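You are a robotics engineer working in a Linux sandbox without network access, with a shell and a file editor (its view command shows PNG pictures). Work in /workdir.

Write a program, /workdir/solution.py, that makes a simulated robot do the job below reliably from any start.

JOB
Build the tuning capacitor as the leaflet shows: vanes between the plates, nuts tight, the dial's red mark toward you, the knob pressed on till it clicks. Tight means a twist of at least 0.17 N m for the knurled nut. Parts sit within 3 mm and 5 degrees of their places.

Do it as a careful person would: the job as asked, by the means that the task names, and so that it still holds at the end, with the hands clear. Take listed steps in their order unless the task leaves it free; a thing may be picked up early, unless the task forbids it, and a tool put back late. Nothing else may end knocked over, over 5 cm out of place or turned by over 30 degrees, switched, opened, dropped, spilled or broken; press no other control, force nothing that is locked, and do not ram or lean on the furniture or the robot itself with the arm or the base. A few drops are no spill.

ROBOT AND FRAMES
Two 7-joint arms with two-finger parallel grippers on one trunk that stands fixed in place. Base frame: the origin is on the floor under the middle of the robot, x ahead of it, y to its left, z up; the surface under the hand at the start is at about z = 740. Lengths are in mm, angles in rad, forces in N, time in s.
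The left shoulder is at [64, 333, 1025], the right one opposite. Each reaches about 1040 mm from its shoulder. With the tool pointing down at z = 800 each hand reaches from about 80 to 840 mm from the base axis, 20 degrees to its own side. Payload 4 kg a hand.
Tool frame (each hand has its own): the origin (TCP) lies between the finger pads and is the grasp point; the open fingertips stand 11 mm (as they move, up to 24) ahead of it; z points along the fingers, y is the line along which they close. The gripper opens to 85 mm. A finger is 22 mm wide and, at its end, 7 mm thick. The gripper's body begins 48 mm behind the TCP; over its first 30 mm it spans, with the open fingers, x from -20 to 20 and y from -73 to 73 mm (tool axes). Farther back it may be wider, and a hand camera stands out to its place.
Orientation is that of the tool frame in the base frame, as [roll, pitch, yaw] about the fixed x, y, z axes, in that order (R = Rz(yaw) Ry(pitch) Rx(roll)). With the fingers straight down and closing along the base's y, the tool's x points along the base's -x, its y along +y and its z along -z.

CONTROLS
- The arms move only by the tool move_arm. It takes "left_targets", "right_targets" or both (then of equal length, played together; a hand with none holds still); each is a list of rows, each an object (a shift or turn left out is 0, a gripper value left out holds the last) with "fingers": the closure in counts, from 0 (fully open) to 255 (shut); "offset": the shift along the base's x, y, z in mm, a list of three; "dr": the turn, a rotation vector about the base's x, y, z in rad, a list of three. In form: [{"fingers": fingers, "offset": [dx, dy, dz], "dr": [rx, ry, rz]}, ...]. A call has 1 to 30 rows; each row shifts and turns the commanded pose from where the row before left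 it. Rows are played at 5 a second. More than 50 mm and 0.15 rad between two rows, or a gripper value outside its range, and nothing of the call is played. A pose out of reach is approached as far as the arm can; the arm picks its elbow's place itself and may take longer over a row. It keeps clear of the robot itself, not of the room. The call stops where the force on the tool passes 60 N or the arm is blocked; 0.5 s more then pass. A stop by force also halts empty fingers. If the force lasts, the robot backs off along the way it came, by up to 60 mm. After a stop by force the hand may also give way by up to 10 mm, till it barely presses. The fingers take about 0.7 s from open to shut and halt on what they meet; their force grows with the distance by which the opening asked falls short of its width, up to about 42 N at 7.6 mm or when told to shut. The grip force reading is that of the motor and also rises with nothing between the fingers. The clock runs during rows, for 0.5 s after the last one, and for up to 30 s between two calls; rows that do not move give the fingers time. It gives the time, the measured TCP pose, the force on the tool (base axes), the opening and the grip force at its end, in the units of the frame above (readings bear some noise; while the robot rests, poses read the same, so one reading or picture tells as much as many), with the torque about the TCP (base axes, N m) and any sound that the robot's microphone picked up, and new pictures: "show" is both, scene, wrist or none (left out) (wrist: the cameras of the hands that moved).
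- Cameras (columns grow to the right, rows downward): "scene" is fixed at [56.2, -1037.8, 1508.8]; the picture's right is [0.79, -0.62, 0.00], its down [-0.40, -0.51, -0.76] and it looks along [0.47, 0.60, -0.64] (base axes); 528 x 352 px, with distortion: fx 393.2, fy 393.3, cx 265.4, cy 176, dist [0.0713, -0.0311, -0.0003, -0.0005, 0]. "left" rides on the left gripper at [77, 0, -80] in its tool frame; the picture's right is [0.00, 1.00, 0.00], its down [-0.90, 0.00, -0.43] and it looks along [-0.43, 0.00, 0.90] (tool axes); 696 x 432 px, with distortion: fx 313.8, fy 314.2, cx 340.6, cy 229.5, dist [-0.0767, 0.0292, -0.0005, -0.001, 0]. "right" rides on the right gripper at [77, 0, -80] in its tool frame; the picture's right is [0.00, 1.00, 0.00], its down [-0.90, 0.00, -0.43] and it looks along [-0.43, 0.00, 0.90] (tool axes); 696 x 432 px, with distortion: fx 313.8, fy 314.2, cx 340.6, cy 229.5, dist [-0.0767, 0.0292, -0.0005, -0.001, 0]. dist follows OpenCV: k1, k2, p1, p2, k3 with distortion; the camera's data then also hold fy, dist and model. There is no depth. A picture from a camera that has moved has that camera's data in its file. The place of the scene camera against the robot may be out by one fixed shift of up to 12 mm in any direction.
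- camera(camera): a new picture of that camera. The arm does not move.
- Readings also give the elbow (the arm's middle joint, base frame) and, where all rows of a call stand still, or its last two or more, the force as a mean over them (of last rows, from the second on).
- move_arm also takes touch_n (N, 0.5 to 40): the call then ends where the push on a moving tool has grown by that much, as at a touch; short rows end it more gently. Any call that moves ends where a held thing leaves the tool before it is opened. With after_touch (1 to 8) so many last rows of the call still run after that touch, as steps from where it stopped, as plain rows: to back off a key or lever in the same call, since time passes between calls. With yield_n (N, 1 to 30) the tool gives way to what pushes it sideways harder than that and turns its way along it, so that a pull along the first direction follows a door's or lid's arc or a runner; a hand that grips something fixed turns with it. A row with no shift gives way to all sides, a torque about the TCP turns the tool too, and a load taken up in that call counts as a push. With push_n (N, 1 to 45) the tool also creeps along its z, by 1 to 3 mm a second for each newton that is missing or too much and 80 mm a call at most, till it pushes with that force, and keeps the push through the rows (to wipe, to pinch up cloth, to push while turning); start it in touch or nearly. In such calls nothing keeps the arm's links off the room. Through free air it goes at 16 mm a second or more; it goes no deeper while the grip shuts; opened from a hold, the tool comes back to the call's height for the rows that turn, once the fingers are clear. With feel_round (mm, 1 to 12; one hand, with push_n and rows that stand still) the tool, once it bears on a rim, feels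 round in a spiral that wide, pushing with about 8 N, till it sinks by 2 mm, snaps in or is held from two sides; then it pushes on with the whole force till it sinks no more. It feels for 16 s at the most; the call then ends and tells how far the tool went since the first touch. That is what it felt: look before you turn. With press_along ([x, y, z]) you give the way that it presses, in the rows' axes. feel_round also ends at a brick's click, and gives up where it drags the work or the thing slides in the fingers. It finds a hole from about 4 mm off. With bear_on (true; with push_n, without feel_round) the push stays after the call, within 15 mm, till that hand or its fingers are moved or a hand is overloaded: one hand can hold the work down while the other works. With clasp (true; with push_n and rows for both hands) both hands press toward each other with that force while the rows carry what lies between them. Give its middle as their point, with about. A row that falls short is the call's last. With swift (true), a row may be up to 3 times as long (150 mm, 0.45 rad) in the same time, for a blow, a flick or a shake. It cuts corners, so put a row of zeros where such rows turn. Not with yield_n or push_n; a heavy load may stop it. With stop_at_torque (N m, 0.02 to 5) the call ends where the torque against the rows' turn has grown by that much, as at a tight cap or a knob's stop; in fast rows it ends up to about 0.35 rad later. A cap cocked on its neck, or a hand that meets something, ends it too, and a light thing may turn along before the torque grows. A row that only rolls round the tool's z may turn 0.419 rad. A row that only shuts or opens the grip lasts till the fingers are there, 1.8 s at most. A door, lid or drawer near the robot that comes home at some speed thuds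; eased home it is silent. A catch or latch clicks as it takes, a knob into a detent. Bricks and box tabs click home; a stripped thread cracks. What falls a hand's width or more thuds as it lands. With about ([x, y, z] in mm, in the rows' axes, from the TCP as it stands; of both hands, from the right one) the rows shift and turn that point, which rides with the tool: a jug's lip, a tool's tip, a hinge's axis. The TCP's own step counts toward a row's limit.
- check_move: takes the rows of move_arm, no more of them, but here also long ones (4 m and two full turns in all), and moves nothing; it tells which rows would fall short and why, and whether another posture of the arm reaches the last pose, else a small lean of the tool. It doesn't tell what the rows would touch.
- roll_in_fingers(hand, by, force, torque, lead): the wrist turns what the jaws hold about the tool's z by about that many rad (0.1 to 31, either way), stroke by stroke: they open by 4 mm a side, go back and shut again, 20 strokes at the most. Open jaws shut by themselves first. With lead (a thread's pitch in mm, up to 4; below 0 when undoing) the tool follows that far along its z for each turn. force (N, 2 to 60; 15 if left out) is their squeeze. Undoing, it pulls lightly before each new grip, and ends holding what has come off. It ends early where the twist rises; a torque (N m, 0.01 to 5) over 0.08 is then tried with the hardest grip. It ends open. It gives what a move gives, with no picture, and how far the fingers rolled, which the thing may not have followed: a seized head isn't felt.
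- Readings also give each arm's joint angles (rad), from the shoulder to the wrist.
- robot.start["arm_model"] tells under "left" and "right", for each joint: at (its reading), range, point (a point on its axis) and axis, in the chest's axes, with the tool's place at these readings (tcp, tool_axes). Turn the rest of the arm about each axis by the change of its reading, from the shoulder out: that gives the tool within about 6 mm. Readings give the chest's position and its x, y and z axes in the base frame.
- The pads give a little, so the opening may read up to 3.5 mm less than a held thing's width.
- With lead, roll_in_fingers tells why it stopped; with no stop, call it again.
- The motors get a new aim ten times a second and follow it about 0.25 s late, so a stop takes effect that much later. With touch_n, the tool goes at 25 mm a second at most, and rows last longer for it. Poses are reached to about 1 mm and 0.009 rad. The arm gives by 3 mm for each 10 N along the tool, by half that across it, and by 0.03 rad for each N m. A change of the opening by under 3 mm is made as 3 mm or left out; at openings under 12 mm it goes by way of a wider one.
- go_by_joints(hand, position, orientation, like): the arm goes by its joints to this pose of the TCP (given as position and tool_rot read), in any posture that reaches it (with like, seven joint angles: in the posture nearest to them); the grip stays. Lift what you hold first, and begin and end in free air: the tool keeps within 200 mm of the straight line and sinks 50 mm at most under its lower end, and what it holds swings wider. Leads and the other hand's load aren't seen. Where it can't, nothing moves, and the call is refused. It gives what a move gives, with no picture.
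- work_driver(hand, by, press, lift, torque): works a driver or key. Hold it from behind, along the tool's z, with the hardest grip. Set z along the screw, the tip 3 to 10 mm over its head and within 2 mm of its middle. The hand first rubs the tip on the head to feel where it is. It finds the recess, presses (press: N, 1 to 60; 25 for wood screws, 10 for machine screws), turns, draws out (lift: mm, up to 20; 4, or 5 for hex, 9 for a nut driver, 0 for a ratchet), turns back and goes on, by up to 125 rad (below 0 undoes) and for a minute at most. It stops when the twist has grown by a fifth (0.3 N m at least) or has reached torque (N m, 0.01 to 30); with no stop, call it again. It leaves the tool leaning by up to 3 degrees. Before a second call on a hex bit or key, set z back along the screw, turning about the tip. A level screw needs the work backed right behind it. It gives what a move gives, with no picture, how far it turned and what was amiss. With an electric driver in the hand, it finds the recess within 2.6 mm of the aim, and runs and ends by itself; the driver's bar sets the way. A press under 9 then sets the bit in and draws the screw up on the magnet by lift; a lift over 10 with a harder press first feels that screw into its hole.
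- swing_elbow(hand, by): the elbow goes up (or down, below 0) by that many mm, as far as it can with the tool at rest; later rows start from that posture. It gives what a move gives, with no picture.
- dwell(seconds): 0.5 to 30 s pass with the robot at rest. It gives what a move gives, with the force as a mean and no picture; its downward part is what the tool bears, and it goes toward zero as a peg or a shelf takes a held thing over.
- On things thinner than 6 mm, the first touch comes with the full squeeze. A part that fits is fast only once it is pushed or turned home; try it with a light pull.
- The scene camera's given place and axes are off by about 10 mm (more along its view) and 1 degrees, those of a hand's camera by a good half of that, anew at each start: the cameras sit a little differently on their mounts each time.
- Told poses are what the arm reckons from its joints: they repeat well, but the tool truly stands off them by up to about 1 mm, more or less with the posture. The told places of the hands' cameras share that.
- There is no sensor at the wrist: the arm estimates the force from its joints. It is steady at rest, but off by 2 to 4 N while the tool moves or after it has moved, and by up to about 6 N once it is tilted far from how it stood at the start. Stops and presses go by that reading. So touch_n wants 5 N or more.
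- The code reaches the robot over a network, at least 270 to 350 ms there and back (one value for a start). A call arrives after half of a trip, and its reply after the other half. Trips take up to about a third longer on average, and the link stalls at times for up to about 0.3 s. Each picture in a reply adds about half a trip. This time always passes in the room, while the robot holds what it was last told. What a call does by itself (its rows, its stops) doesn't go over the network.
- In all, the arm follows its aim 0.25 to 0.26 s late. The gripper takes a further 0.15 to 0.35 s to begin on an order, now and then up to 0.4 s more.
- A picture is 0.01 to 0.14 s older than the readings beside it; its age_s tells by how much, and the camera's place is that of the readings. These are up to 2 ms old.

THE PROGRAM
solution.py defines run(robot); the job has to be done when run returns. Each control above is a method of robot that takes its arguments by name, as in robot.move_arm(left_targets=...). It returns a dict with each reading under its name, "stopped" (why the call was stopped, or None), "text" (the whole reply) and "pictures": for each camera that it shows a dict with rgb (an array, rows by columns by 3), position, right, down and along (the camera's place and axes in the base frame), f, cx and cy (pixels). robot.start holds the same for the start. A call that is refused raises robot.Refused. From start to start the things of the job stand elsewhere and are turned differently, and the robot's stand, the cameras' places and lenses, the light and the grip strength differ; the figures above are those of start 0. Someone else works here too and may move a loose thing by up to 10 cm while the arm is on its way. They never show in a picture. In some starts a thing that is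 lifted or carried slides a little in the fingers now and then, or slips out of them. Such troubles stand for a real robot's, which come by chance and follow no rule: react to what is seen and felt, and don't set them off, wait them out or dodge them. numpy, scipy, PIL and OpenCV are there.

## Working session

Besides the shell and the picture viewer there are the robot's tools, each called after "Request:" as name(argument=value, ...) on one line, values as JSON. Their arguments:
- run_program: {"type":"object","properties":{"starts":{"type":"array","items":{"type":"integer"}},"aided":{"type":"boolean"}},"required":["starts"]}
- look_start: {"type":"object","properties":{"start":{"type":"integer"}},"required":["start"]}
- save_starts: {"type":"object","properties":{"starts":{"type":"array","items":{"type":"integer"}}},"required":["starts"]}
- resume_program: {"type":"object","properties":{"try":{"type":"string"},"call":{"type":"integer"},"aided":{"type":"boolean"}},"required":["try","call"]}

Start 0 reads:
t: 0.0
left_position: [376.3, -2.2, 1125.7]
left_tool_rot: [-3.14, 0.0, -3.142]
left_contact_force: [0.0, 0.0, 0.0]
left_moment: [0.0, 0.0, 0.0]
left_gripper_width: 85.1
left_grasp_force: 0.0
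left_joint angles: [0.864, 0.349, 0.091, 1.175, -0.031, 1.62, 2.361]
left_elbow: [157.9, 224.2, 1419.9]
right_position: [376.2, -531.5, 1107.6]
right_tool_rot: [-3.141, 0.0, 3.142]
right_contact_force: [0.0, 0.0, 0.0]
right_moment: [0.0, 0.0, 0.0]
right_gripper_width: 85.1
right_grasp_force: 0.0
right_joint angles: [-0.077, 0.152, 0.595, 1.517, -0.086, 1.499, -2.47]
right_elbow: [127.1, -341.8, 1440.0]
chest position: [-0.1, 0.0, 1024.8]
chest axes: [[1.0, 0.0, 0.0], [0.0, 1.0, 0.0], [0.0, 0.0, 1.0]]
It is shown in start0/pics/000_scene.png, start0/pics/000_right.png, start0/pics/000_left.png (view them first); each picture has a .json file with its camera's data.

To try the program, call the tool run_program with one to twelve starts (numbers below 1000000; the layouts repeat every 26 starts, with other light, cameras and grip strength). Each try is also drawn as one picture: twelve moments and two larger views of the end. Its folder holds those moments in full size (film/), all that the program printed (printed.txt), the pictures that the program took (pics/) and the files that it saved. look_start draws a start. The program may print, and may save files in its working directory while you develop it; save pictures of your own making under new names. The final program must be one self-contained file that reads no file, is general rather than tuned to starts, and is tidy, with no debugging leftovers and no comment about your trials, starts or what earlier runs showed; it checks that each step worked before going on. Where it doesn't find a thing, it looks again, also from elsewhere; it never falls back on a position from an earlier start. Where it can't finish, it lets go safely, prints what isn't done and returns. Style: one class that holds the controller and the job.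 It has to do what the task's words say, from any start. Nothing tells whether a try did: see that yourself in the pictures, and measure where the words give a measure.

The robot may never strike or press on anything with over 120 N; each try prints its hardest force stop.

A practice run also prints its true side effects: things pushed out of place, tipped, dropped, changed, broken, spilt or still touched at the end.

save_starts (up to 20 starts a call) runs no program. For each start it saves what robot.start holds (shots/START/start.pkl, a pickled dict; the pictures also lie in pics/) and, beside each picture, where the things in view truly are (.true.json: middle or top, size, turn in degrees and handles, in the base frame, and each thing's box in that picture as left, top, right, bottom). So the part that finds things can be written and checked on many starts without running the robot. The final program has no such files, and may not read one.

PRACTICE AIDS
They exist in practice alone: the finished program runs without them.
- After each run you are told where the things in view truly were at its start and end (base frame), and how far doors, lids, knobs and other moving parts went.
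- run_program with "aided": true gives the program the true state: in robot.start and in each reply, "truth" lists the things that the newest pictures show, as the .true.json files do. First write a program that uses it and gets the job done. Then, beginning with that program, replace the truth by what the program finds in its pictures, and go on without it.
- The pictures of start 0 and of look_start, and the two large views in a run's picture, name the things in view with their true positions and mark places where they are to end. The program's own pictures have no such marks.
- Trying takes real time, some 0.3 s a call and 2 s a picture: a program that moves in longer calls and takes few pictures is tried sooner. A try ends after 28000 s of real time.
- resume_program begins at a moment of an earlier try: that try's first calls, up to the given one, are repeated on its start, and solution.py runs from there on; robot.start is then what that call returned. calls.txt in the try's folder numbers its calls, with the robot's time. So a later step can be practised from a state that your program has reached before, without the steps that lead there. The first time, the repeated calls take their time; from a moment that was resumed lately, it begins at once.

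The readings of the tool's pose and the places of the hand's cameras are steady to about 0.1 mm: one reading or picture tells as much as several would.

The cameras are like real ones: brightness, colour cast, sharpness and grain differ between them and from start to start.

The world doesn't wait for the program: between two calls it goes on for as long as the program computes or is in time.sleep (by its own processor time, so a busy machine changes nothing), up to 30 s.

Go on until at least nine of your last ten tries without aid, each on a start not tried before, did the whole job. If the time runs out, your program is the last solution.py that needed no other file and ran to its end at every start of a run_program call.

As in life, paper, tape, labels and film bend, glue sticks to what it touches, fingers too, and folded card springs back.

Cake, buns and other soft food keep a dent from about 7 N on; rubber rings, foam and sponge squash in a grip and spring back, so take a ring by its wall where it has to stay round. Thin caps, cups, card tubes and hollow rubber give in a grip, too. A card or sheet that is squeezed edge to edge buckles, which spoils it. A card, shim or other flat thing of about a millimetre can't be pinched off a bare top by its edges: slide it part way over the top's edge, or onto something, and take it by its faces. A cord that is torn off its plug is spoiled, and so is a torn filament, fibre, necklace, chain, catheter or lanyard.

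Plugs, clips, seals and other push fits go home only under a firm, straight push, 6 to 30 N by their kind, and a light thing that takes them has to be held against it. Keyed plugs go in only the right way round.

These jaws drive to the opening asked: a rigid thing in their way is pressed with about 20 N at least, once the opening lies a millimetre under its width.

```bash
cd /workdir; ls -laR . | head -60; cat start0/pics/*.json
```

```text
.:
total 16
drwxr-xr-x  4 agent agent 4096 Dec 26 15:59 .
drwxr-xr-x 22 root  root  4096 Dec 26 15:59 ..
drwxr-xr-x  2 agent agent 4096 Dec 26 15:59 pics
drwxr-xr-x  3 agent agent 4096 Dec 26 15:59 start0

./pics:
total 8
drwxr-xr-x 2 agent agent 4096 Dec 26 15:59 .
drwxr-xr-x 4 agent agent 4096 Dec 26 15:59 ..

./start0:
total 12
drwxr-xr-x 3 agent agent 4096 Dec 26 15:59 .
drwxr-xr-x 4 agent agent 4096 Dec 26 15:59 ..
drwxr-xr-x 2 agent agent 4096 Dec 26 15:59 pics

./start0/pics:
total 1108
drwxr-xr-x 2 agent agent   4096 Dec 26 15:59 .
drwxr-xr-x 3 agent agent   4096 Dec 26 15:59 ..
-rw-r--r-- 1 agent agent    272 Jan  1  1970 000_left.json
-rw-r--r-- 1 agent agent 353203 Jan  1  1970 000_left.png
-rw-r--r-- 1 agent agent    274 Jan  1  1970 000_right.json
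-rw-r--r-- 1 agent agent 420387 Jan  1  1970 000_right.png
-rw-r--r-- 1 agent agent    277 Jan  1  1970 000_scene.json
-rw-r--r-- 1 agent agent 334279 Jan  1  1970 000_scene.png
{"position": [299.6, -2.9, 1205.1], "right": [-0.0014, 1.0, -0.0016], "down": [0.9025, 0.002, 0.4308], "along": [0.4308, -0.0008, -0.9025], "f": 313.8, "cx": 340.6, "cy": 229.5, "fy": 314.2, "dist": [-0.0767, 0.0292, -0.0005, -0.001, 0], "model": "radial", "age_s": 0.132}{"position": [300.1, -531.3, 1187.3], "right": [-0.0005, 1.0, -0.001], "down": [0.9024, 0.0009, 0.4307], "along": [0.4307, -0.0007, -0.9024], "f": 313.8, "cx": 340.6, "cy": 229.5, "fy": 314.2, "dist": [-0.0767, 0.0292, -0.0005, -0.001, 0], "model": "radial", "age_s": 0.129}{"position": [56.2, -1037.8, 1508.8], "right": [0.7884, -0.6151, 0.0], "down": [-0.3962, -0.5078, -0.7649], "along": [0.4705, 0.6031, -0.6441], "f": 393.2, "cx": 265.4, "cy": 176.0, "fy": 393.3, "dist": [0.0713, -0.0311, -0.0003, -0.0005, 0], "model": "radial", "age_s": 0.112}
```

View /workdir/start0/pics/000_scene.png

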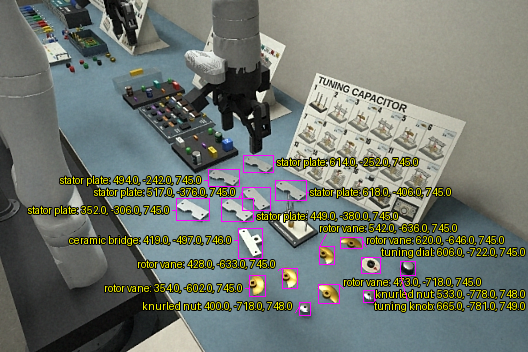

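View /workdir/start0/pics/000_right.png

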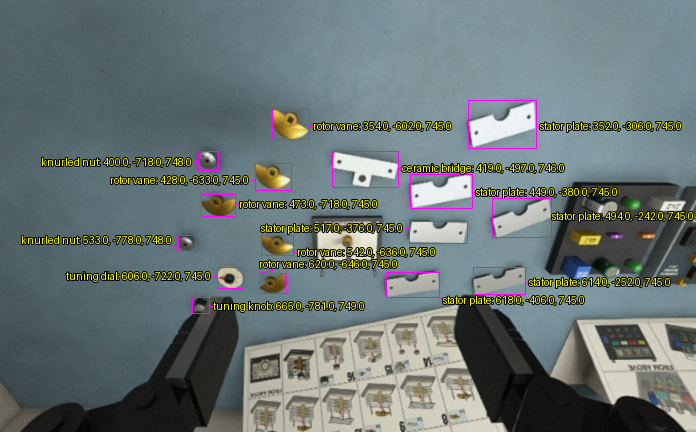

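View /workdir/start0/pics/000_left.png

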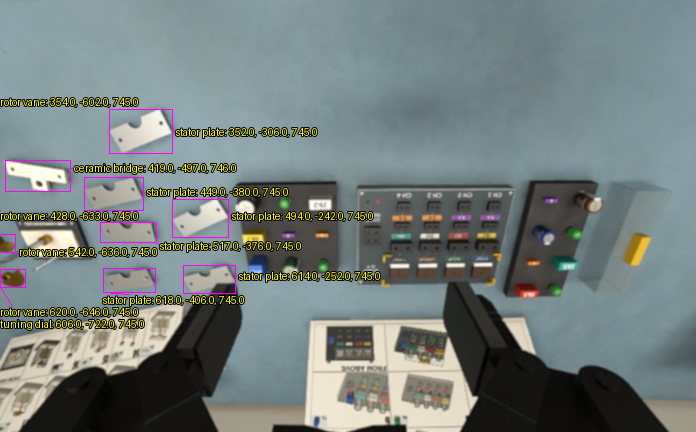

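Request:
save_starts(starts=[0,1,2,3,4,5,6,7,8,9,10,11,12])

```text
shots/0: start.pkl, pics/000_scene.true.json, pics/000_right.true.json, pics/000_left.true.json
shots/1: start.pkl, pics/000_scene.true.json, pics/000_right.true.json, pics/000_left.true.json
shots/2: start.pkl, pics/000_scene.true.json, pics/000_right.true.json, pics/000_left.true.json
shots/3: start.pkl, pics/000_scene.true.json, pics/000_right.true.json, pics/000_left.true.json
shots/4: start.pkl, pics/000_scene.true.json, pics/000_right.true.json, pics/000_left.true.json
shots/5: start.pkl, pics/000_scene.true.json, pics/000_right.true.json, pics/000_left.true.json
shots/6: start.pkl, pics/000_scene.true.json, pics/000_right.true.json, pics/000_left.true.json
shots/7: start.pkl, pics/000_scene.true.json, pics/000_right.true.json, pics/000_left.true.json
shots/8: start.pkl, pics/000_scene.true.json, pics/000_right.true.json, pics/000_left.true.json
shots/9: start.pkl, pics/000_scene.true.json, pics/000_right.true.json, pics/000_left.true.json
shots/10: start.pkl, pics/000_scene.true.json, pics/000_right.true.json, pics/000_left.true.json
shots/11: start.pkl, pics/000_scene.true.json, pics/000_right.true.json, pics/000_left.true.json
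shots/12: start.pkl, pics/000_scene.true.json, pics/000_right.true.json, pics/000_left.true.json
```

Request:
look_start(start=1)

```text
t: 0.0
left_position: [369.0, -73.5, 1131.4]
left_tool_rot: [3.141, 0.0, -3.141]
left_contact_force: [0.0, 0.0, 0.0]
left_moment: [0.0, 0.0, 0.0]
left_gripper_width: 85.1
left_grasp_force: 0.1
left_joint angles: [0.908, 0.487, -0.016, 0.942, 0.007, 1.712, 2.222]
left_elbow: [185.9, 178.0, 1397.2]
right_position: [404.4, -479.1, 1101.1]
right_tool_rot: [3.141, 0.0, 3.14]
right_contact_force: [0.0, 0.0, 0.0]
right_moment: [0.0, 0.0, 0.0]
right_gripper_width: 85.1
right_grasp_force: 0.1
right_joint angles: [0.14, 0.161, 0.665, 1.534, -0.099, 1.482, -2.613]
right_elbow: [131.1, -327.0, 1440.0]
chest position: [-0.0, -0.0, 1024.8]
chest axes: [[1.0, 0.0, 0.0], [0.0, 1.0, 0.0], [0.0, 0.0, 1.0]]
pictures: runs/002_start1/pics/000_scene.png, runs/002_start1/pics/000_right.png, runs/002_start1/pics/000_left.png
```

```bash
cd /workdir; cat shots/0/pics/000_right.true.json; echo; cat shots/0/pics/000_scene.true.json | head -c 3000; echo; python3 -c "
import pickle
d=pickle.load(open('shots/0/start.pkl','rb'))
for k,v in d.items():
    if k=='pictures':
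        for c,p in v.items(): print(c,{a:(b if a!='rgb' else b.shape) for a,b in p.items()})
    else: print(k,v)
"; nproc; free -g; python3 -V; pip list 2>/dev/null
```

```text
{"time_s": 0.0, "things": [{"name": "stator plate", "centre": [449.0, -380.0, 745.0], "size": [90.0, 36.0, 9.0], "yaw": -79.0, "tilt": 0, "foot_top_z": [740.0, 749.0], "box": [410, 174, 472, 208]}, {"name": "rotor vane", "centre": [428.0, -633.0, 745.0], "size": [54.0, 36.0, 9.0], "yaw": -116.0, "tilt": 0, "foot_top_z": [740.0, 749.0], "box": [255, 163, 291, 190]}, {"name": "stator plate", "centre": [352.0, -306.0, 745.0], "size": [90.0, 36.0, 9.0], "yaw": -72.0, "tilt": 0, "foot_top_z": [740.0, 749.0], "box": [468, 100, 536, 148]}, {"name": "rotor vane", "centre": [354.0, -602.0, 745.0], "size": [54.0, 36.0, 9.0], "yaw": -122.0, "tilt": 0, "foot_top_z": [740.0, 749.0], "box": [272, 109, 309, 139]}, {"name": "stator plate", "centre": [517.0, -376.0, 745.0], "size": [90.0, 36.0, 9.0], "yaw": -92.0, "tilt": 0, "foot_top_z": [740.0, 749.0], "box": [409, 221, 467, 243]}, {"name": "rotor vane", "centre": [542.0, -636.0, 745.0], "size": [54.0, 36.0, 9.0], "yaw": -112.0, "tilt": 0, "foot_top_z": [740.0, 749.0], "box": [261, 235, 293, 255]}, {"name": "stator plate", "centre": [494.0, -242.0, 745.0], "size": [90.0, 36.0, 9.0], "yaw": -67.0, "tilt": 0, "foot_top_z": [740.0, 749.0], "box": [492, 198, 551, 237]}, {"name": "rotor vane", "centre": [473.0, -718.0, 745.0], "size": [54.0, 36.0, 9.0], "yaw": -86.0, "tilt": 0, "foot_top_z": [740.0, 749.0], "box": [201, 194, 235, 216]}, {"name": "stator plate", "centre": [618.0, -406.0, 745.0], "size": [90.0, 36.0, 9.0], "yaw": -80.0, "tilt": 0, "foot_top_z": [740.0, 749.0], "box": [386, 272, 439, 297]}, {"name": "rotor vane", "centre": [620.0, -646.0, 745.0], "size":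 [54.0, 36.0, 9.0], "yaw": -57.0, "tilt": 0, "foot_top_z": [740.0, 749.0], "box": [259, 273, 286, 293]}, {"name": "stator plate", "centre": [614.0, -252.0, 745.0], "size": [90.0, 36.0, 9.0], "yaw": -74.0, "tilt": 0, "foot_top_z": [740.0, 749.0], "box": [473, 267, 525, 294]}, {"name": "ceramic bridge", "centre": [419.0, -497.0, 746.0], "size": [92.0, 41.0, 11.0], "yaw": 80.0, "tilt": 0, "foot_top_z": [740.0, 751.0], "box": [332, 151, 398, 187]}, {"name": "tuning dial", "centre": [606.0, -722.0, 745.0], "size": [44.0, 44.0, 9.0], "yaw": 2.0, "tilt": 0, "foot_top_z": [740.0, 749.0], "box": [217, 267, 243, 288]}, {"name": "knurled nut", "centre": [400.0, -718.0, 748.0], "size": [24.0, 24.0, 16.0], "yaw": 102.0, "tilt": 0, "foot_top_z": [740.0, 756.0], "box": [198, 151, 218, 170]}, {"name": "knurled nut", "centre": [533.0, -778.0, 748.0], "size": [24.0, 24.0, 16.0], "yaw": 104.0, "tilt": 0, "foot_top_z": [740.0, 756.0], "box": [178, 235, 195, 251]}, {"name": "tuning knob", "centre": [665.0, -781.0, 749.0], "size": [28.0, 28.0, 18.0], "yaw": 20.0, "tilt": 0, "foot_top_z": [740.0, 758.0], "box": [192, 297, 209, 313]}]}
{"time_s": 0.0, "things": [{"name": "stator plate", "centre": [449.0, -380.0, 745.0], "size": [90.0, 36.0, 9.0], "yaw": -79.0, "tilt": 0, "foot_top_z": [740.0, 749.0], "box": [221, 198, 253, 221]}, {"name": "rotor vane", "centre": [428.0, -633.0, 745.0], "size": [54.0, 36.0, 9.0], "yaw": -116.0, "tilt": 0, "foot_top_z": [740.0, 749.0], "box": [282, 268, 297, 288]}, {"name": "stator plate", "centre": [352.0, -306.0, 745.0], "size": [90.0, 36.0, 9.0], "yaw": -72.0, "tilt": 0, "foot_top_z": [740.0, 749.0], "box": [176, 198, 209, 220]}, {"name": "rotor vane", "centre": [354.0, -602.0, 745.0], "size": [54.0, 36.0, 9.0], "yaw": -122.0, "tilt": 0, "foot_top_z": [740.0,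 749.0], "box": [249, 275, 265, 296]}, {"name": "stator plate", "centre": [517.0, -376.0, 745.0], "size": [90.0, 36.0, 9.0], "yaw": -92.0, "tilt": 0, "foot_top_z": [740.0, 749.0], "box": [242, 187, 270, 210]}, {"name": "rotor vane", "centre": [542.0, -636.0, 745.0], "size": [54.0, 36.0, 9.0], "yaw": -112.0, "tilt": 0, "foot_top_z": [740.0, 749.0], "box": [319, 246, 334, 264]}, {"name": "stator plate", "centre": [494.0, -242.0, 745.0], "size": [90.0, 36.0, 9.0], "yaw": -67.0, "tilt": 0, "foot_top_z": [740.0, 749.0], "box": [208, 169, 239, 186]}, {"name": "rotor vane", "centre": [473.0, -718.0, 745.0], "size": [54.0, 36.0, 9.0], "yaw": -86.0, "tilt": 0, "foot_top_z": [740.0, 749.0], "box": [318, 284, 339, 303]}, {"name": "stator plate", "centre": [618.0, -406.0, 745.0], "size": [90.0, 36.0, 9.0], "yaw": -80.0, "tilt": 0, "foot_top_z": [740.0, 749.0], "box": [275, 180, 306, 200]}, {"name": "rotor vane", "centre": [620.0, -646.0, 745.0], "size": [54.0, 36.0, 9.0], "yaw": -57.0, "tilt": 0, "foot_top_z": [740.0, 749.0], "box": [340, 237, 362, 248]}, {"name": "stator plate", "centre": [614.0, -252.0, 745.0], "size": [90.0, 36.0, 9.0], "yaw": -74.0, "tilt": 0, "foot_top_z": [740.0, 749.0], "box": [243, 155, 273, 172]}, {"name": "ceramic bridge", "centre": [419.0, -497.0, 746.0], "size": [92.0, 41.0, 11.0], "yaw": 80.0, "tilt": 0, "foot_top_z": [740.0, 751.0], "box": [238, 228, 262, 258]}, {"name": "tuning dial", "centre": [606.0, -722.0, 745.0], "size": [44.0, 44.0, 9.0], "yaw": 2.0, "tilt": 0, "foot_top_z": [740.0, 749.0], "box": [361, 257, 380, 273]}, {"name": "knurled nut", "centre": [400.0, -718.0, 748.0], "size": [24.0, 24.0, 16.0], "yaw": 102.0, "tilt": 0, "foot_top_z": [740.0, 756.0], "box": [299, 302, 310, 315]}, {"name": "knurled nut", "centre": [533.0, -778.0, 748.0],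 "size": [24.0, 24.0, 16.0], "yaw": 104.0, "tilt": 0, "foot_top_z": [740.0, 756.0], "box": [363, 290, 374, 302]}, {"name": "tuning knob", "centre": [665.0, -781.0, 749.0], "size": [28.0, 28.0, 18.0], "yaw": 20.0, "tilt": 0, "foot_top_z": [740.0, 758.0], "box": [400, 261, 415, 275]}]}
stopped None
text t: 0.0
left_position: [376.3, -2.2, 1125.7]
left_tool_rot: [-3.14, 0.0, -3.142]
left_contact_force: [0.0, 0.0, 0.0]
left_moment: [0.0, 0.0, 0.0]
left_gripper_width: 85.1
left_grasp_force: 0.0
left_joint angles: [0.864, 0.349, 0.091, 1.175, -0.031, 1.62, 2.361]
left_elbow: [157.9, 224.2, 1419.9]
right_position: [376.2, -531.5, 1107.6]
right_tool_rot: [-3.141, 0.0, 3.142]
right_contact_force: [0.0, 0.0, 0.0]
right_moment: [0.0, 0.0, 0.0]
right_gripper_width: 85.1
right_grasp_force: 0.0
right_joint angles: [-0.077, 0.152, 0.595, 1.517, -0.086, 1.499, -2.47]
right_elbow: [127.1, -341.8, 1440.0]
chest position: [-0.1, 0.0, 1024.8]
chest axes: [[1.0, 0.0, 0.0], [0.0, 1.0, 0.0], [0.0, 0.0, 1.0]]
t 0.0
left_position [376.3, -2.2, 1125.7]
left_tool_rot [-3.14, 0.0, -3.142]
left_contact_force [0.0, 0.0, 0.0]
left_moment [0.0, 0.0, 0.0]
left_gripper_width 85.1
left_grasp_force 0.0
left_joint angles [0.864, 0.349, 0.091, 1.175, -0.031, 1.62, 2.361]
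left_elbow [157.9, 224.2, 1419.9]
right_position [376.2, -531.5, 1107.6]
right_tool_rot [-3.141, 0.0, 3.142]
right_contact_force [0.0, 0.0, 0.0]
right_moment [0.0, 0.0, 0.0]
right_gripper_width 85.1
right_grasp_force 0.0
right_joint angles [-0.077, 0.152, 0.595, 1.517, -0.086, 1.499, -2.47]
right_elbow [127.1, -341.8, 1440.0]
chest position [-0.1, 0.0, 1024.8]
chest axes [[1.0, 0.0, 0.0], [0.0, 1.0, 0.0], [0.0, 0.0, 1.0]]
scene {'position': array([   56.2, -1037.8,  1508.8]), 'right': array([ 0.7884, -0.6151,  0.    ]), 'down': array([-0.3962, -0.5078, -0.7649]), 'along': array([ 0.4705,  0.6031, -0.6441]), 'f': 393.2, 'cx': 265.4, 'cy': 176.0, 'fy': 393.3, 'dist': array([ 0.0713, -0.0311, -0.0003, -0.0005,  0.    ]), 'model': 'radial', 'age_s': 0.112, 'rgb': (352, 528, 3)}
right {'position': array([ 300.1, -531.3, 1187.3]), 'right': array([-5.e-04,  1.e+00, -1.e-03]), 'down': array([9.024e-01, 9.000e-04, 4.307e-01]), 'along': array([ 4.307e-01, -7.000e-04, -9.024e-01]), 'f': 313.8, 'cx': 340.6, 'cy': 229.5, 'fy': 314.2, 'dist': array([-0.0767,  0.0292, -0.0005, -0.001 ,  0.    ]), 'model': 'radial', 'age_s': 0.129, 'rgb': (432, 696, 3)}
left {'position': array([ 299.6,   -2.9, 1205.1]), 'right': array([-0.0014,  1.    , -0.0016]), 'down': array([0.9025, 0.002 , 0.4308]), 'along': array([ 4.308e-01, -8.000e-04, -9.025e-01]), 'f': 313.8, 'cx': 340.6, 'cy': 229.5, 'fy': 314.2, 'dist': array([-0.0767,  0.0292, -0.0005, -0.001 ,  0.    ]), 'model': 'radial', 'age_s': 0.132, 'rgb': (432, 696, 3)}
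arm_model {'left': {'at': [0.86429, 0.34907, 0.09146, 1.17461, -0.03211, 1.61897, 2.36091], 'range': [[-3.05433, 3.05433], [-2.19911, 2.19911], [-3.05433, 3.05433], [0.03491, 2.53073], [-3.05433, 3.05433], [-2.04204, 2.04204], [-3.05433, 3.05433]], 'point': [[60.0, 330.0, -128.4], [64.1, 333.5, 0.0], [115.6, 282.9, 197.7], [157.9, 223.6, 395.2], [301.4, 72.7, 405.1], [376.5, -1.8, 410.2], [376.3, -2.1, 242.8]], 'axis': [[0.0, 0.0, -1.0], [0.7606, 0.6492, 0.0], [0.222, -0.2601, 0.9397], [0.7018, 0.7117, 0.0312], [0.7102, -0.7024, 0.0485], [0.7032, 0.711, -0.0009], [-0.0004, -0.0009, -1.0]], 'slides': [False, False, False, False, False, False, False], 'tcp': [376.3, -2.2, 100.7], 'tool_axes': [[-1.0, -0.0007, 0.0004], [-0.0007, 1.0, -0.0009], [-0.0004, -0.0009, -1.0]]}, 'right': {'at': [-0.07592, 0.15237, 0.59498, 1.51617, -0.08535, 1.49924, -2.47016], 'range': [[-3.05433, 3.05433], [-2.19911, 2.19911], [-3.05433, 3.05433], [0.03491, 2.53073], [-3.05433, 3.05433], [-2.04204, 2.04204], [-3.05433, 3.05433]], 'point': [[60.0, -330.0, -128.4], [59.6, -335.4, 0.0], [90.9, -344.1, 207.9], [126.7, -341.6, 415.3], [293.3, -465.9, 399.9], [376.2, -531.6, 392.3], [376.3, -531.4, 224.9]], 'axis': [[0.0, 0.0, 1.0], [0.0759, 0.9971, 0.0], [-0.1513, 0.0115, -0.9884], [0.6153, 0.7837, -0.085], [-0.7808, 0.6207, 0.0715], [0.6223, 0.7828, 0.0], [0.0001, 0.0, 1.0]], 'slides': [False, False, False, False, False, False, False], 'tcp': [376.2, -531.4, 82.8], 'tool_axes': [[-1.0, 0.0002, 0.0001], [0.0002, 1.0, 0.0], [-0.0001, 0.0, -1.0]]}}
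2
               total        used        free      shared  buff/cache   available
Mem:               3           0           3           0           0           3
Swap:              0           0           0
Python 3.13.15
```

View /workdir/runs/002_start1/pics/000_scene.png

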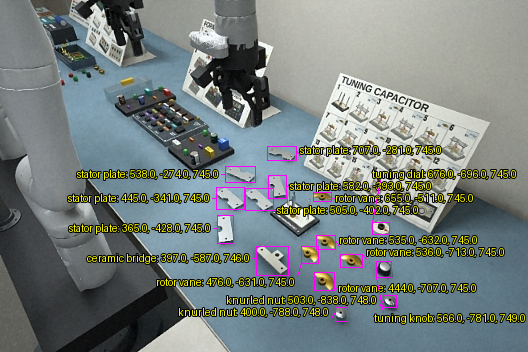

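```bash
cd /workdir; mkdir -p tmp; cat > mont.py <<'E'
import pickle,sys,numpy as np
from PIL import Image
cam=sys.argv[1]; ss=[int(s) for s in sys.argv[2:]]
ims=[pickle.load(open(f'shots/{s}/start.pkl','rb'))['pictures'][cam]['rgb'] for s in ss]
while len(ims)%3: ims.append(ims[0]*0)
Image.fromarray(np.vstack([np.hstack(ims[i:i+3]) for i in range(0,len(ims),3)])).save(f'tmp/m_{cam}.png')
E
python3 mont.py right 0 1 2 3 4 5 6 7 8 9 10 11; python3 mont.py scene 0 1 2 3 4 5 6 7 8 9 10 11; python3 -c "import cv2,scipy,numpy;print(cv2.__version__,scipy.__version__,numpy.__version__)"; python3 -c "import matplotlib" 
```

```text
4.12.0 1.16.1 2.3.5Traceback (most recent call last):
  File "<string>", line 1, in <module>
    import matplotlib
ModuleNotFoundError: No module named 'matplotlib'
```

View /workdir/tmp/m_right.png

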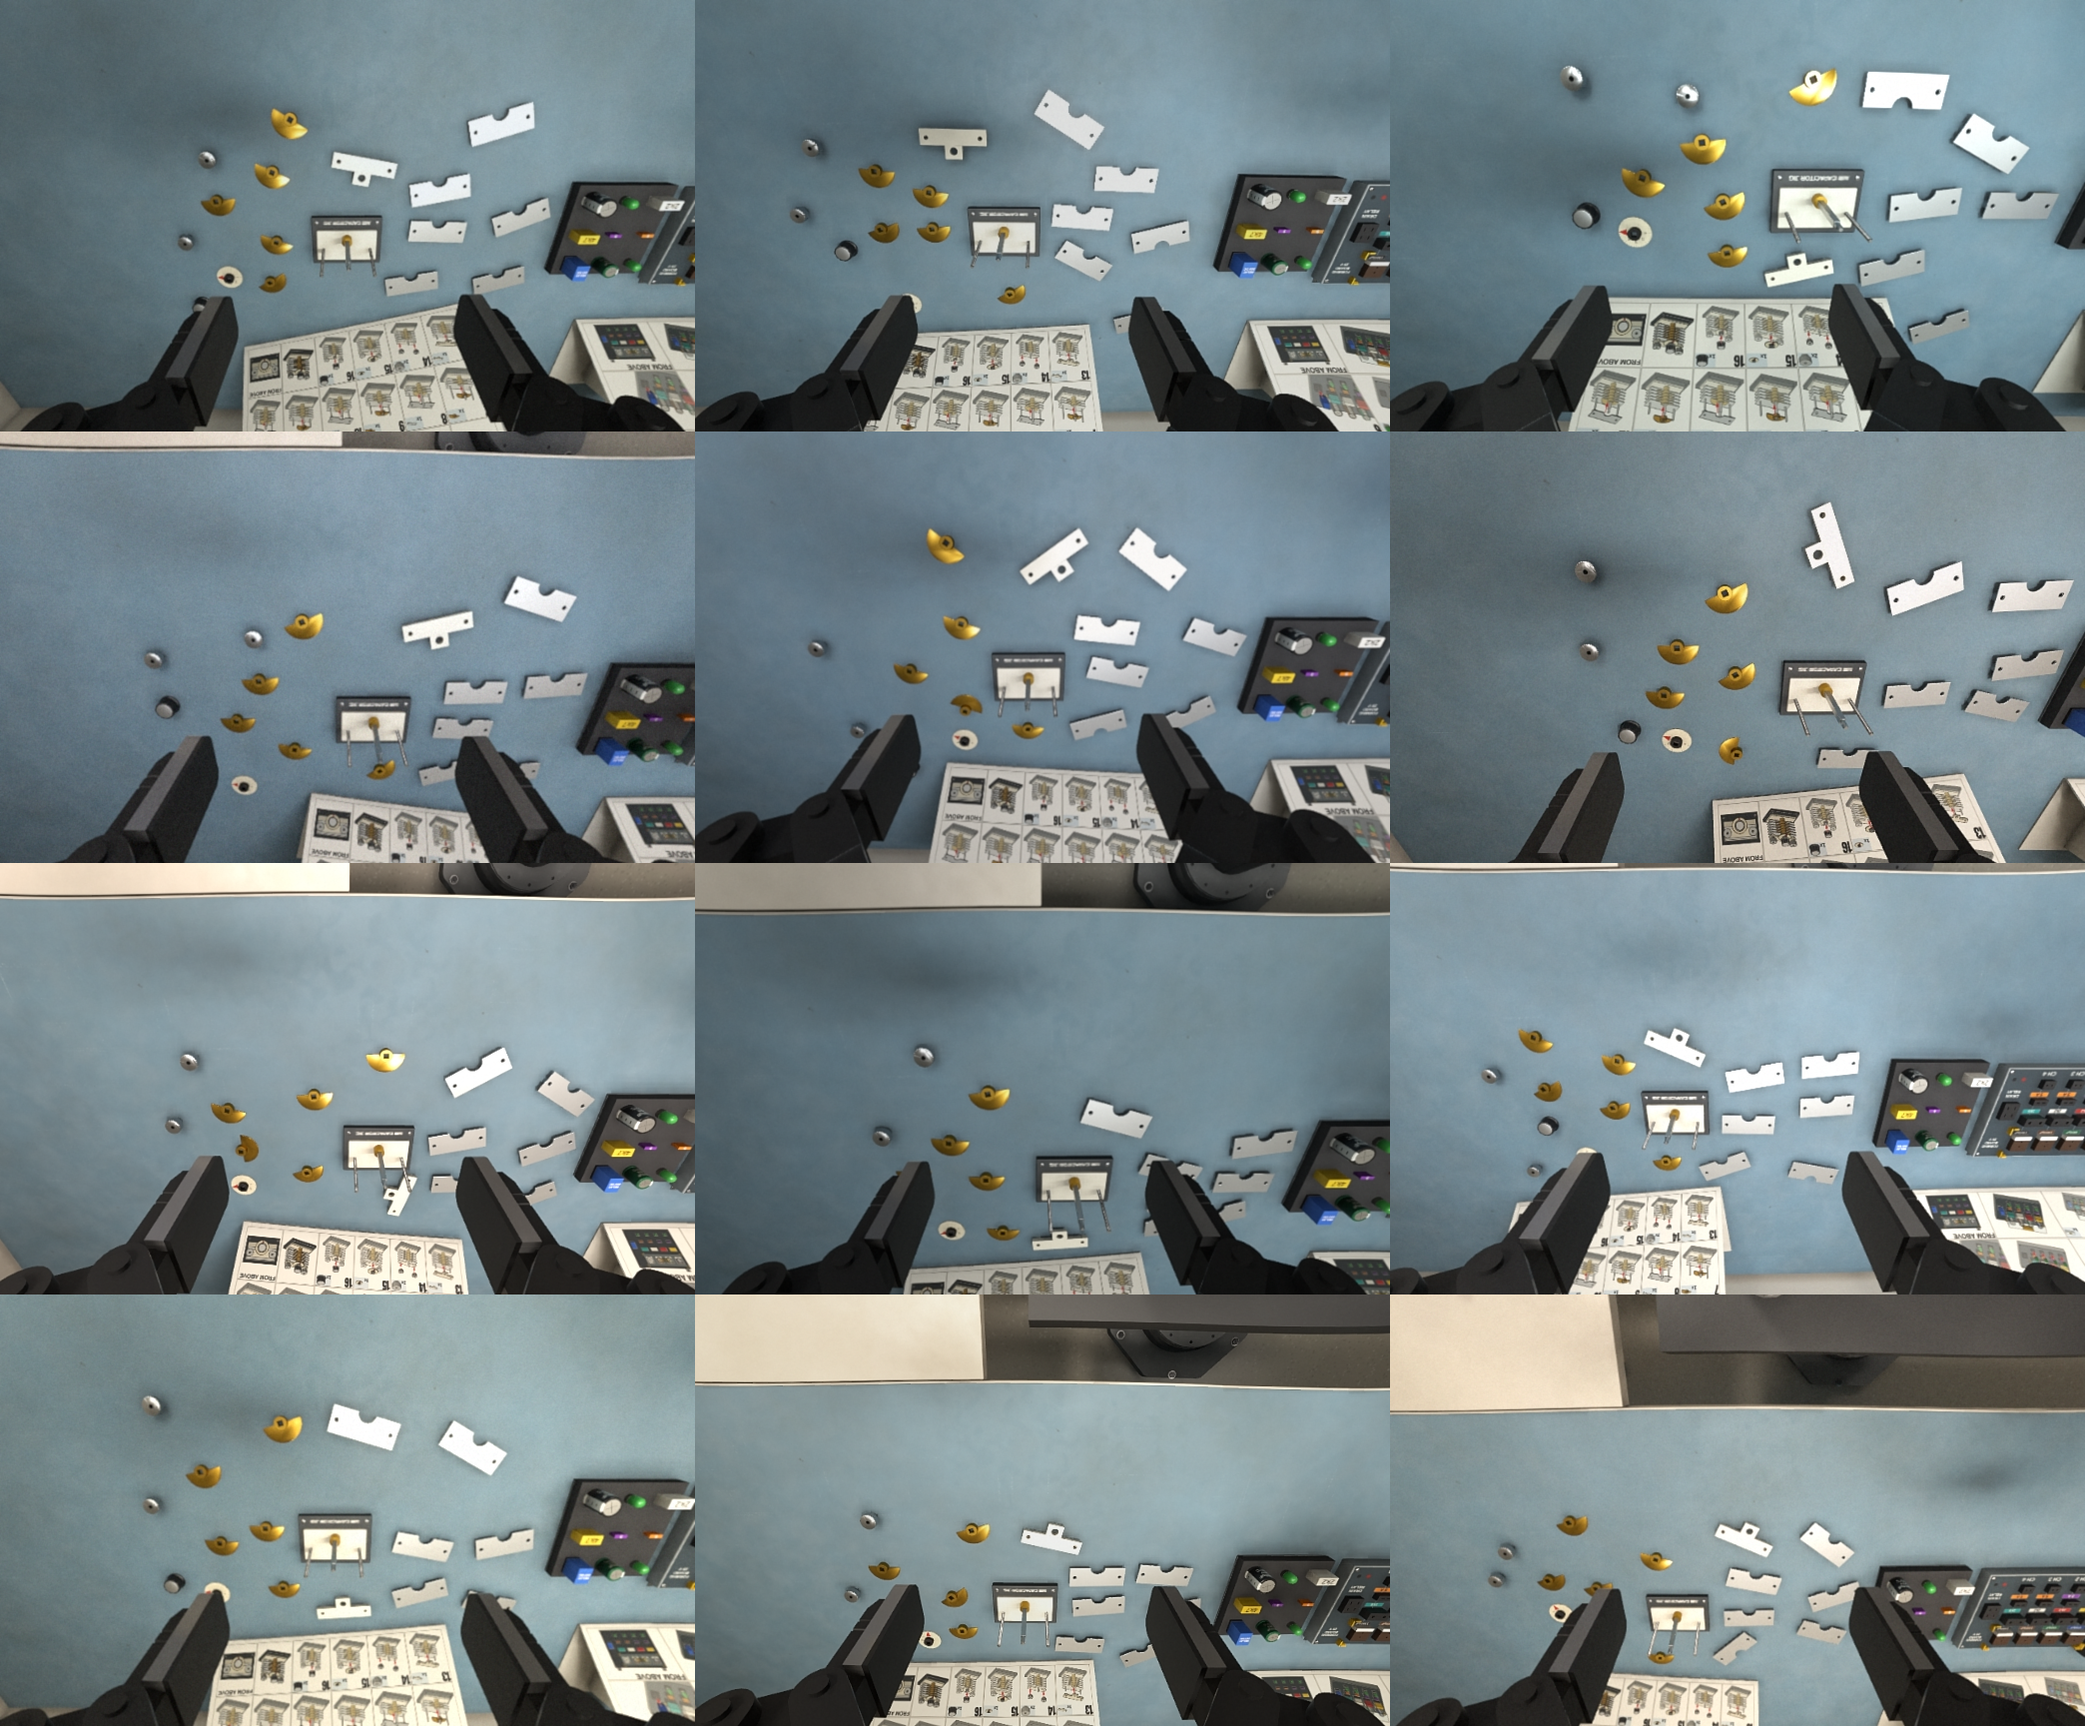

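View /workdir/tmp/m_scene.png

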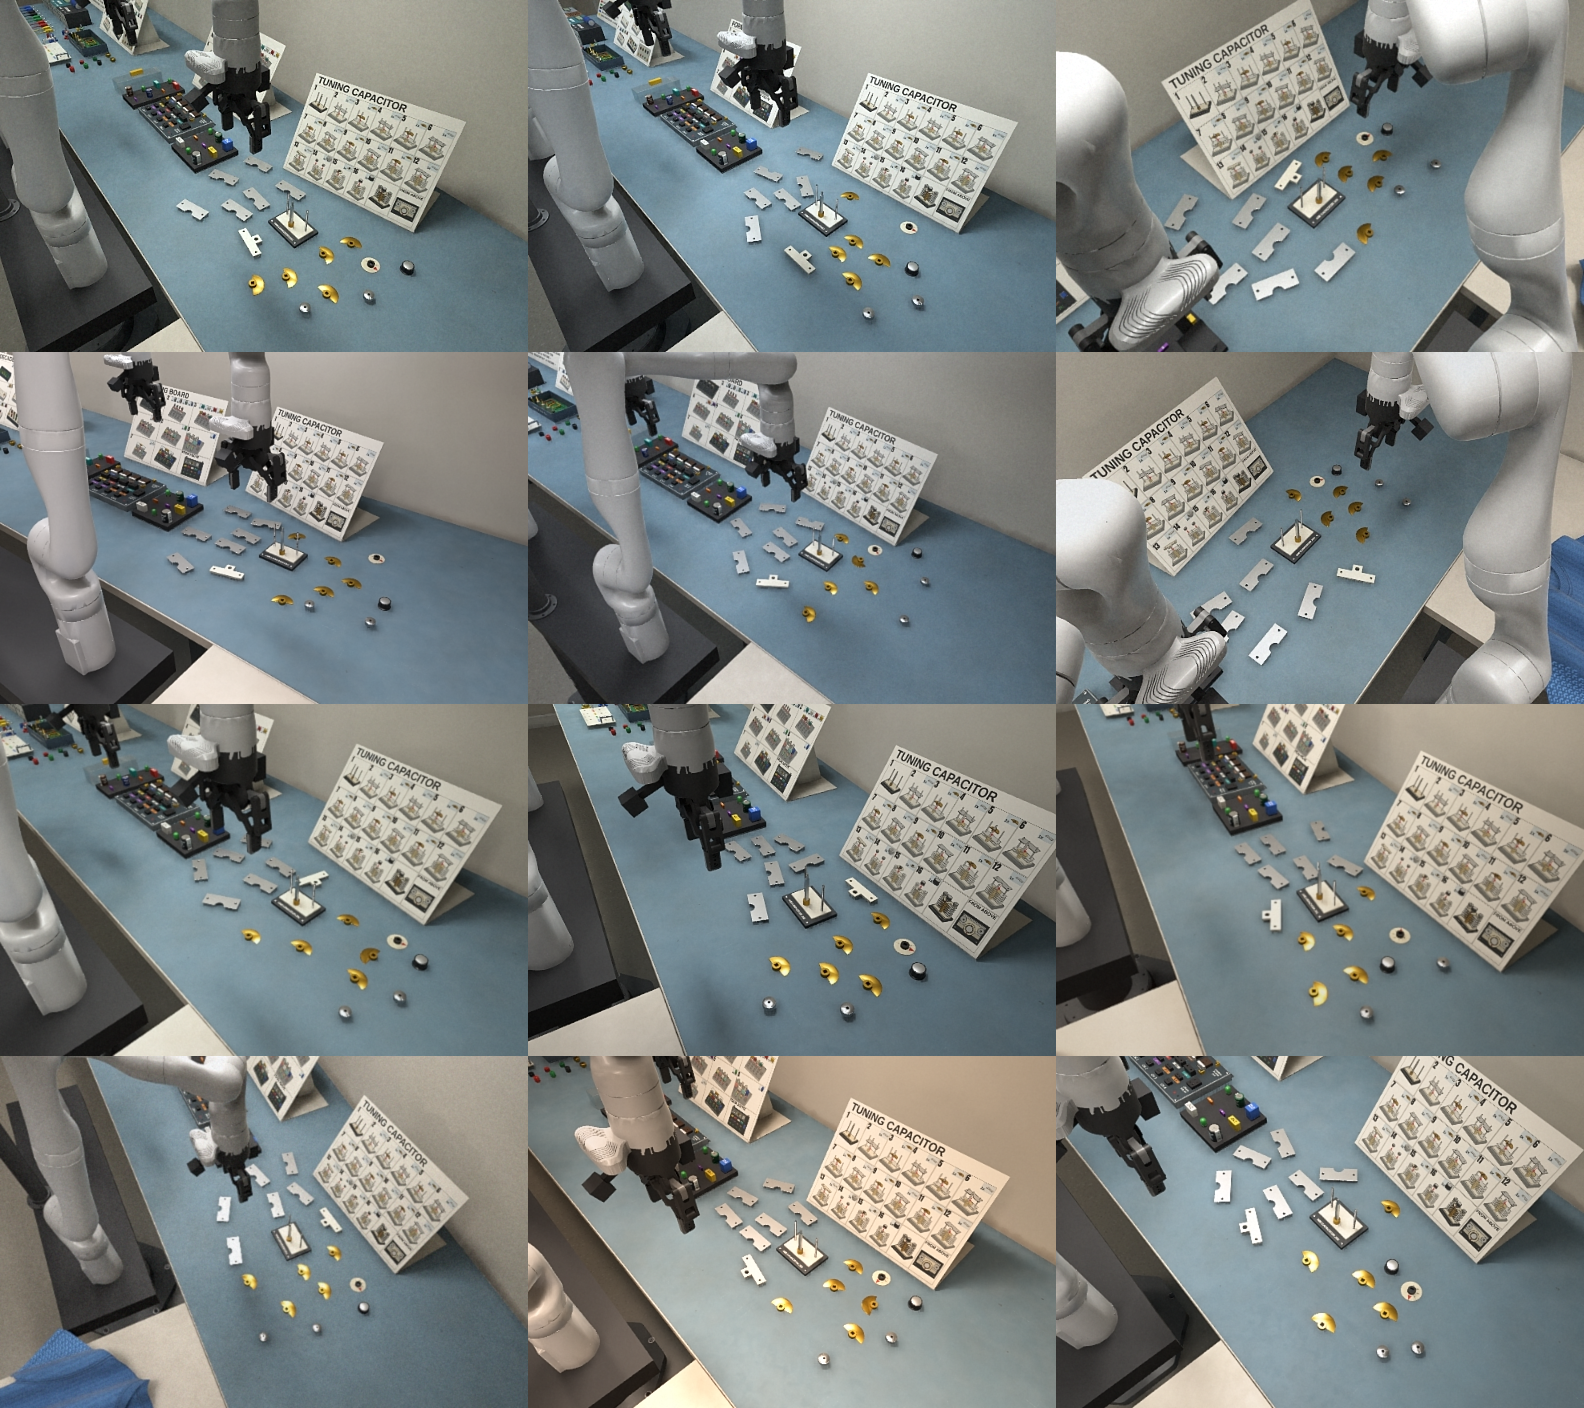

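Request:
save_starts(starts=[13,14,15,16,17,18,19,20,21,22,23,24,25])

```text
shots/13: start.pkl, pics/000_scene.true.json, pics/000_right.true.json, pics/000_left.true.json
shots/14: start.pkl, pics/000_scene.true.json, pics/000_right.true.json, pics/000_left.true.json
shots/15: start.pkl, pics/000_scene.true.json, pics/000_right.true.json, pics/000_left.true.json
shots/16: start.pkl, pics/000_scene.true.json, pics/000_right.true.json, pics/000_left.true.json
shots/17: start.pkl, pics/000_scene.true.json, pics/000_right.true.json, pics/000_left.true.json
shots/18: start.pkl, pics/000_scene.true.json, pics/000_right.true.json, pics/000_left.true.json
shots/19: start.pkl, pics/000_scene.true.json, pics/000_right.true.json, pics/000_left.true.json
shots/20: start.pkl, pics/000_scene.true.json, pics/000_right.true.json, pics/000_left.true.json
shots/21: start.pkl, pics/000_scene.true.json, pics/000_right.true.json, pics/000_left.true.json
shots/22: start.pkl, pics/000_scene.true.json, pics/000_right.true.json, pics/000_left.true.json
shots/23: start.pkl, pics/000_scene.true.json, pics/000_right.true.json, pics/000_left.true.json
shots/24: start.pkl, pics/000_scene.true.json, pics/000_right.true.json, pics/000_left.true.json
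shots/25: start.pkl, pics/000_scene.true.json, pics/000_right.true.json, pics/000_left.true.json
```

```bash
cd /workdir; cat > solution.py <<'E'
import numpy as np, cv2, pickle
from scipy.spatial.transform import Rotation as Rot
DOWN=np.diag([-1.,1.,-1.])
class J:
    def __init__(s,robot):
        s.r=robot; s.last=robot.start
        s.p=np.array(s.last['right_position'],float); s.R=Rot.from_euler('xyz',s.last['right_tool_rot']).as_matrix()
        s.n=0
    def go(s,p,R,f=None,**kw):
        d=np.array(p,float)-s.p; w=Rot.from_matrix(R@s.R.T).as_rotvec()
        n=int(max(1,np.ceil(np.linalg.norm(d)/40),np.ceil(np.linalg.norm(w)/0.14)))
        row={'offset':list(d/n),'dr':list(w/n)}
        if f is not None: row['fingers']=f
        k=n
        while k>0:
            s.last=s.r.move_arm(right_targets=[row]*min(k,30),**kw); k-=30
        s.p=np.array(p,float); s.R=R
        print(s.last['text'])
    def snap(s,name):
        o=s.r.camera(camera='right')
        pic=o['pictures']['right']
        pickle.dump((pic,{k:v for k,v in s.last.items() if k!='pictures'}),open(name+'.pkl','wb'))
        cv2.imwrite(name+'.png',pic['rgb'][::-1,::-1,::-1])
def run(robot):
    j=J(robot)
    print(robot.start.get('truth'))
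    Ry=lambda a:Rot.from_euler('y',a,degrees=True).as_matrix()
    Rz=lambda a:Rot.from_euler('z',a,degrees=True).as_matrix()
    j.go([560,-540,950],Ry(-35)@DOWN); j.snap('leaf0')
    for i,y in enumerate((-440,-540,-640)):
        for k,(x,z) in enumerate(((720,930),(690,860))):
            j.go([x-40,y,z],Ry(-30)@DOWN); j.snap(f'leaf{i}{k}')
    j.go([540,-520,950],DOWN); j.snap('base0')
    j.go([540,-520,880],DOWN); j.snap('base1')
    j.go([470,-520,820],DOWN); j.snap('base2')
    j.go([470,-520,800],Ry(-30)@DOWN); j.snap('base3')
    j.go([419,-497,790],DOWN); j.snap('bridge')
    j.go([352,-306,790],DOWN); j.snap('plate')
    j.go([352,-602,790],DOWN); j.snap('vane')
    j.go([400,-718,790],DOWN); j.snap('nut')
    j.go([606,-722,790],DOWN); j.snap('dial')
    j.go([665,-781,790],DOWN); j.snap('knob')
E
```

```text
(no output)
```

Request:
run_program(starts=[0], aided=true)

```text
start 0: the program ran to its end; ended at 42 s after 34 calls; force stops 0; side effects: none; picture: runs/004_start0/film.png
truly, at the start (base frame, mm): stator plate middle [449.0, -380.0, 745.0], turned -79.0 degrees; rotor vane middle [428.0, -633.0, 745.0], turned -116.0 degrees; stator plate middle [352.0, -306.0, 745.0], turned -72.0 degrees; rotor vane middle [354.0, -602.0, 745.0], turned -122.0 degrees; stator plate middle [517.0, -376.0, 745.0], turned -92.0 degrees; rotor vane middle [542.0, -636.0, 745.0], turned -112.0 degrees; stator plate middle [494.0, -242.0, 745.0], turned -67.0 degrees; rotor vane middle [473.0, -718.0, 745.0], turned -86.0 degrees; stator plate middle [618.0, -406.0, 745.0], turned -80.0 degrees; rotor vane middle [620.0, -646.0, 745.0], turned -57.0 degrees; stator plate middle [614.0, -252.0, 745.0], turned -74.0 degrees; ceramic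 bridge middle [419.0, -497.0, 746.0], turned 80.0 degrees; tuning dial middle [606.0, -722.0, 745.0], turned 2.0 degrees; knurled nut middle [400.0, -718.0, 748.0], turned 102.0 degrees; knurled nut middle [533.0, -778.0, 748.0], turned 104.0 degrees; tuning knob middle [665.0, -781.0, 749.0], turned 20.0 degrees
truly, at the end (base frame, mm): stator plate middle [449.0, -380.0, 745.0], turned -79.0 degrees; rotor vane middle [428.0, -633.0, 745.0], turned -116.0 degrees; stator plate middle [352.0, -306.0, 745.0], turned -72.0 degrees; rotor vane middle [354.0, -602.0, 745.0], turned -122.0 degrees; stator plate middle [517.0, -376.0, 745.0], turned -92.0 degrees; rotor vane middle [542.0, -636.0, 745.0], turned -112.0 degrees; stator plate middle [494.0, -242.0, 745.0], turned -67.0 degrees; rotor vane middle [473.0, -718.0, 745.0], turned -86.0 degrees; stator plate middle [618.0, -406.0, 745.0], turned -80.0 degrees; rotor vane middle [620.0, -646.0, 745.0], turned -57.0 degrees; stator plate middle [614.0, -252.0, 745.0], turned -74.0 degrees; ceramic bridge middle [419.0, -497.0, 746.0], turned 80.0 degrees; tuning dial middle [606.0, -722.0, 745.0], turned 2.0 degrees; knurled nut middle [400.0, -718.0, 748.0], turned 102.0 degrees; knurled nut middle [533.0, -778.0, 748.0], turned 104.0 degrees; tuning knob middle [665.0, -781.0, 749.0], turned 20.0 degrees
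 0.0], [0.0, 0.0, 1.0]]
t: 34.5
left_position: [376.3, -2.1, 1125.8]
left_tool_rot: [-3.14, 0.0, -3.142]
left_contact_force: [1.1, 0.8, 2.2]
left_moment: [-0.12, 0.28, -0.2]
left_gripper_width: 85.1
left_grasp_force: 0.2
left_joint angles: [0.864, 0.349, 0.089, 1.175, -0.031, 1.618, 2.36]
left_elbow: [158.0, 224.0, 1420.0]
right_position: [400.7, -717.1, 790.2]
right_tool_rot: [3.136, -0.003, 3.138]
right_contact_force: [-0.9, 0.8, 0.3]
right_moment: [-0.1, -0.03, -0.13]
right_gripper_width: 85.1
right_grasp_force: 0.0
right_joint angles: [-0.524, 0.834, 0.553, 1.595, -0.532, 0.874, -1.864]
right_elbow: [327.9, -493.0, 1304.7]
right joints allow a turn about the tool's z of: [1.571, -6.109]
chest position: [-0.1, 0.0, 1024.8]
chest axes: [[1.0, 0.0, 0.0], [0.0, 1.0, 0.0], [0.0, 0.0, 1.0]]
t: 37.1
left_position: [376.2, -2.2, 1125.7]
left_tool_rot: [-3.14, 0.0, -3.142]
left_contact_force: [0.5, 0.7, 2.8]
left_moment: [-0.11, 0.07, -0.13]
left_gripper_width: 85.1
left_grasp_force: 0.1
left_joint angles: [0.864, 0.349, 0.089, 1.175, -0.031, 1.618, 2.36]
left_elbow: [158.0, 224.0, 1420.0]
right_position: [605.7, -721.1, 789.8]
right_tool_rot: [3.14, -0.005, 3.138]
right_contact_force: [-0.2, -0.6, 2.0]
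right_moment: [0.02, 0.19, -0.12]
right_gripper_width: 85.1
right_grasp_force: 0.2
right_joint angles: [-0.436, 1.15, 0.56, 0.822, -0.527, 1.283, -2.29]
right_elbow: [407.0, -499.1, 1193.0]
right joints allow a turn about the tool's z of: [0.873, -5.934]
chest position: [-0.1, 0.0, 1024.8]
chest axes: [[1.0, 0.0001, 0.0], [-0.0001, 1.0, 0.0], [0.0, 0.0, 1.0]]
t: 41.3
left_position: [376.3, -2.2, 1125.7]
left_tool_rot: [-3.14, 0.0, -3.142]
left_contact_force: [0.8, 1.9, 0.9]
left_moment: [-0.22, 0.07, -0.16]
left_gripper_width: 85.1
left_grasp_force: 0.0
left_joint angles: [0.862, 0.349, 0.089, 1.175, -0.031, 1.62, 2.36]
left_elbow: [158.0, 224.0, 1420.0]
right_position: [650.2, -766.9, 790.0]
right_tool_rot: [-3.14, 0.009, 3.142]
right_contact_force: [-0.5, 3.7, -0.9]
right_moment: [-0.52, 0.07, -0.1]
right_gripper_width: 85.1
right_grasp_force: 0.0
right_joint angles: [-0.623, 1.445, 0.838, 0.04, -0.838, 1.662, -2.491]
right_elbow: [395.0, -579.8, 1073.0]
right hand out of reach, approached as far as the arm can: row 3 (row 3: joint 4 at its end (1 is at the shoulder); short by 21.0 mm and 0.0 rad)
right joints allow a turn about the tool's z of: [0.524, -5.411]
chest position: [-0.1, 0.0, 1024.8]
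chest axes: [[1.0, 0.0, 0.0], [0.0, 1.0, 0.0], [0.0, 0.0, 1.0]]
```

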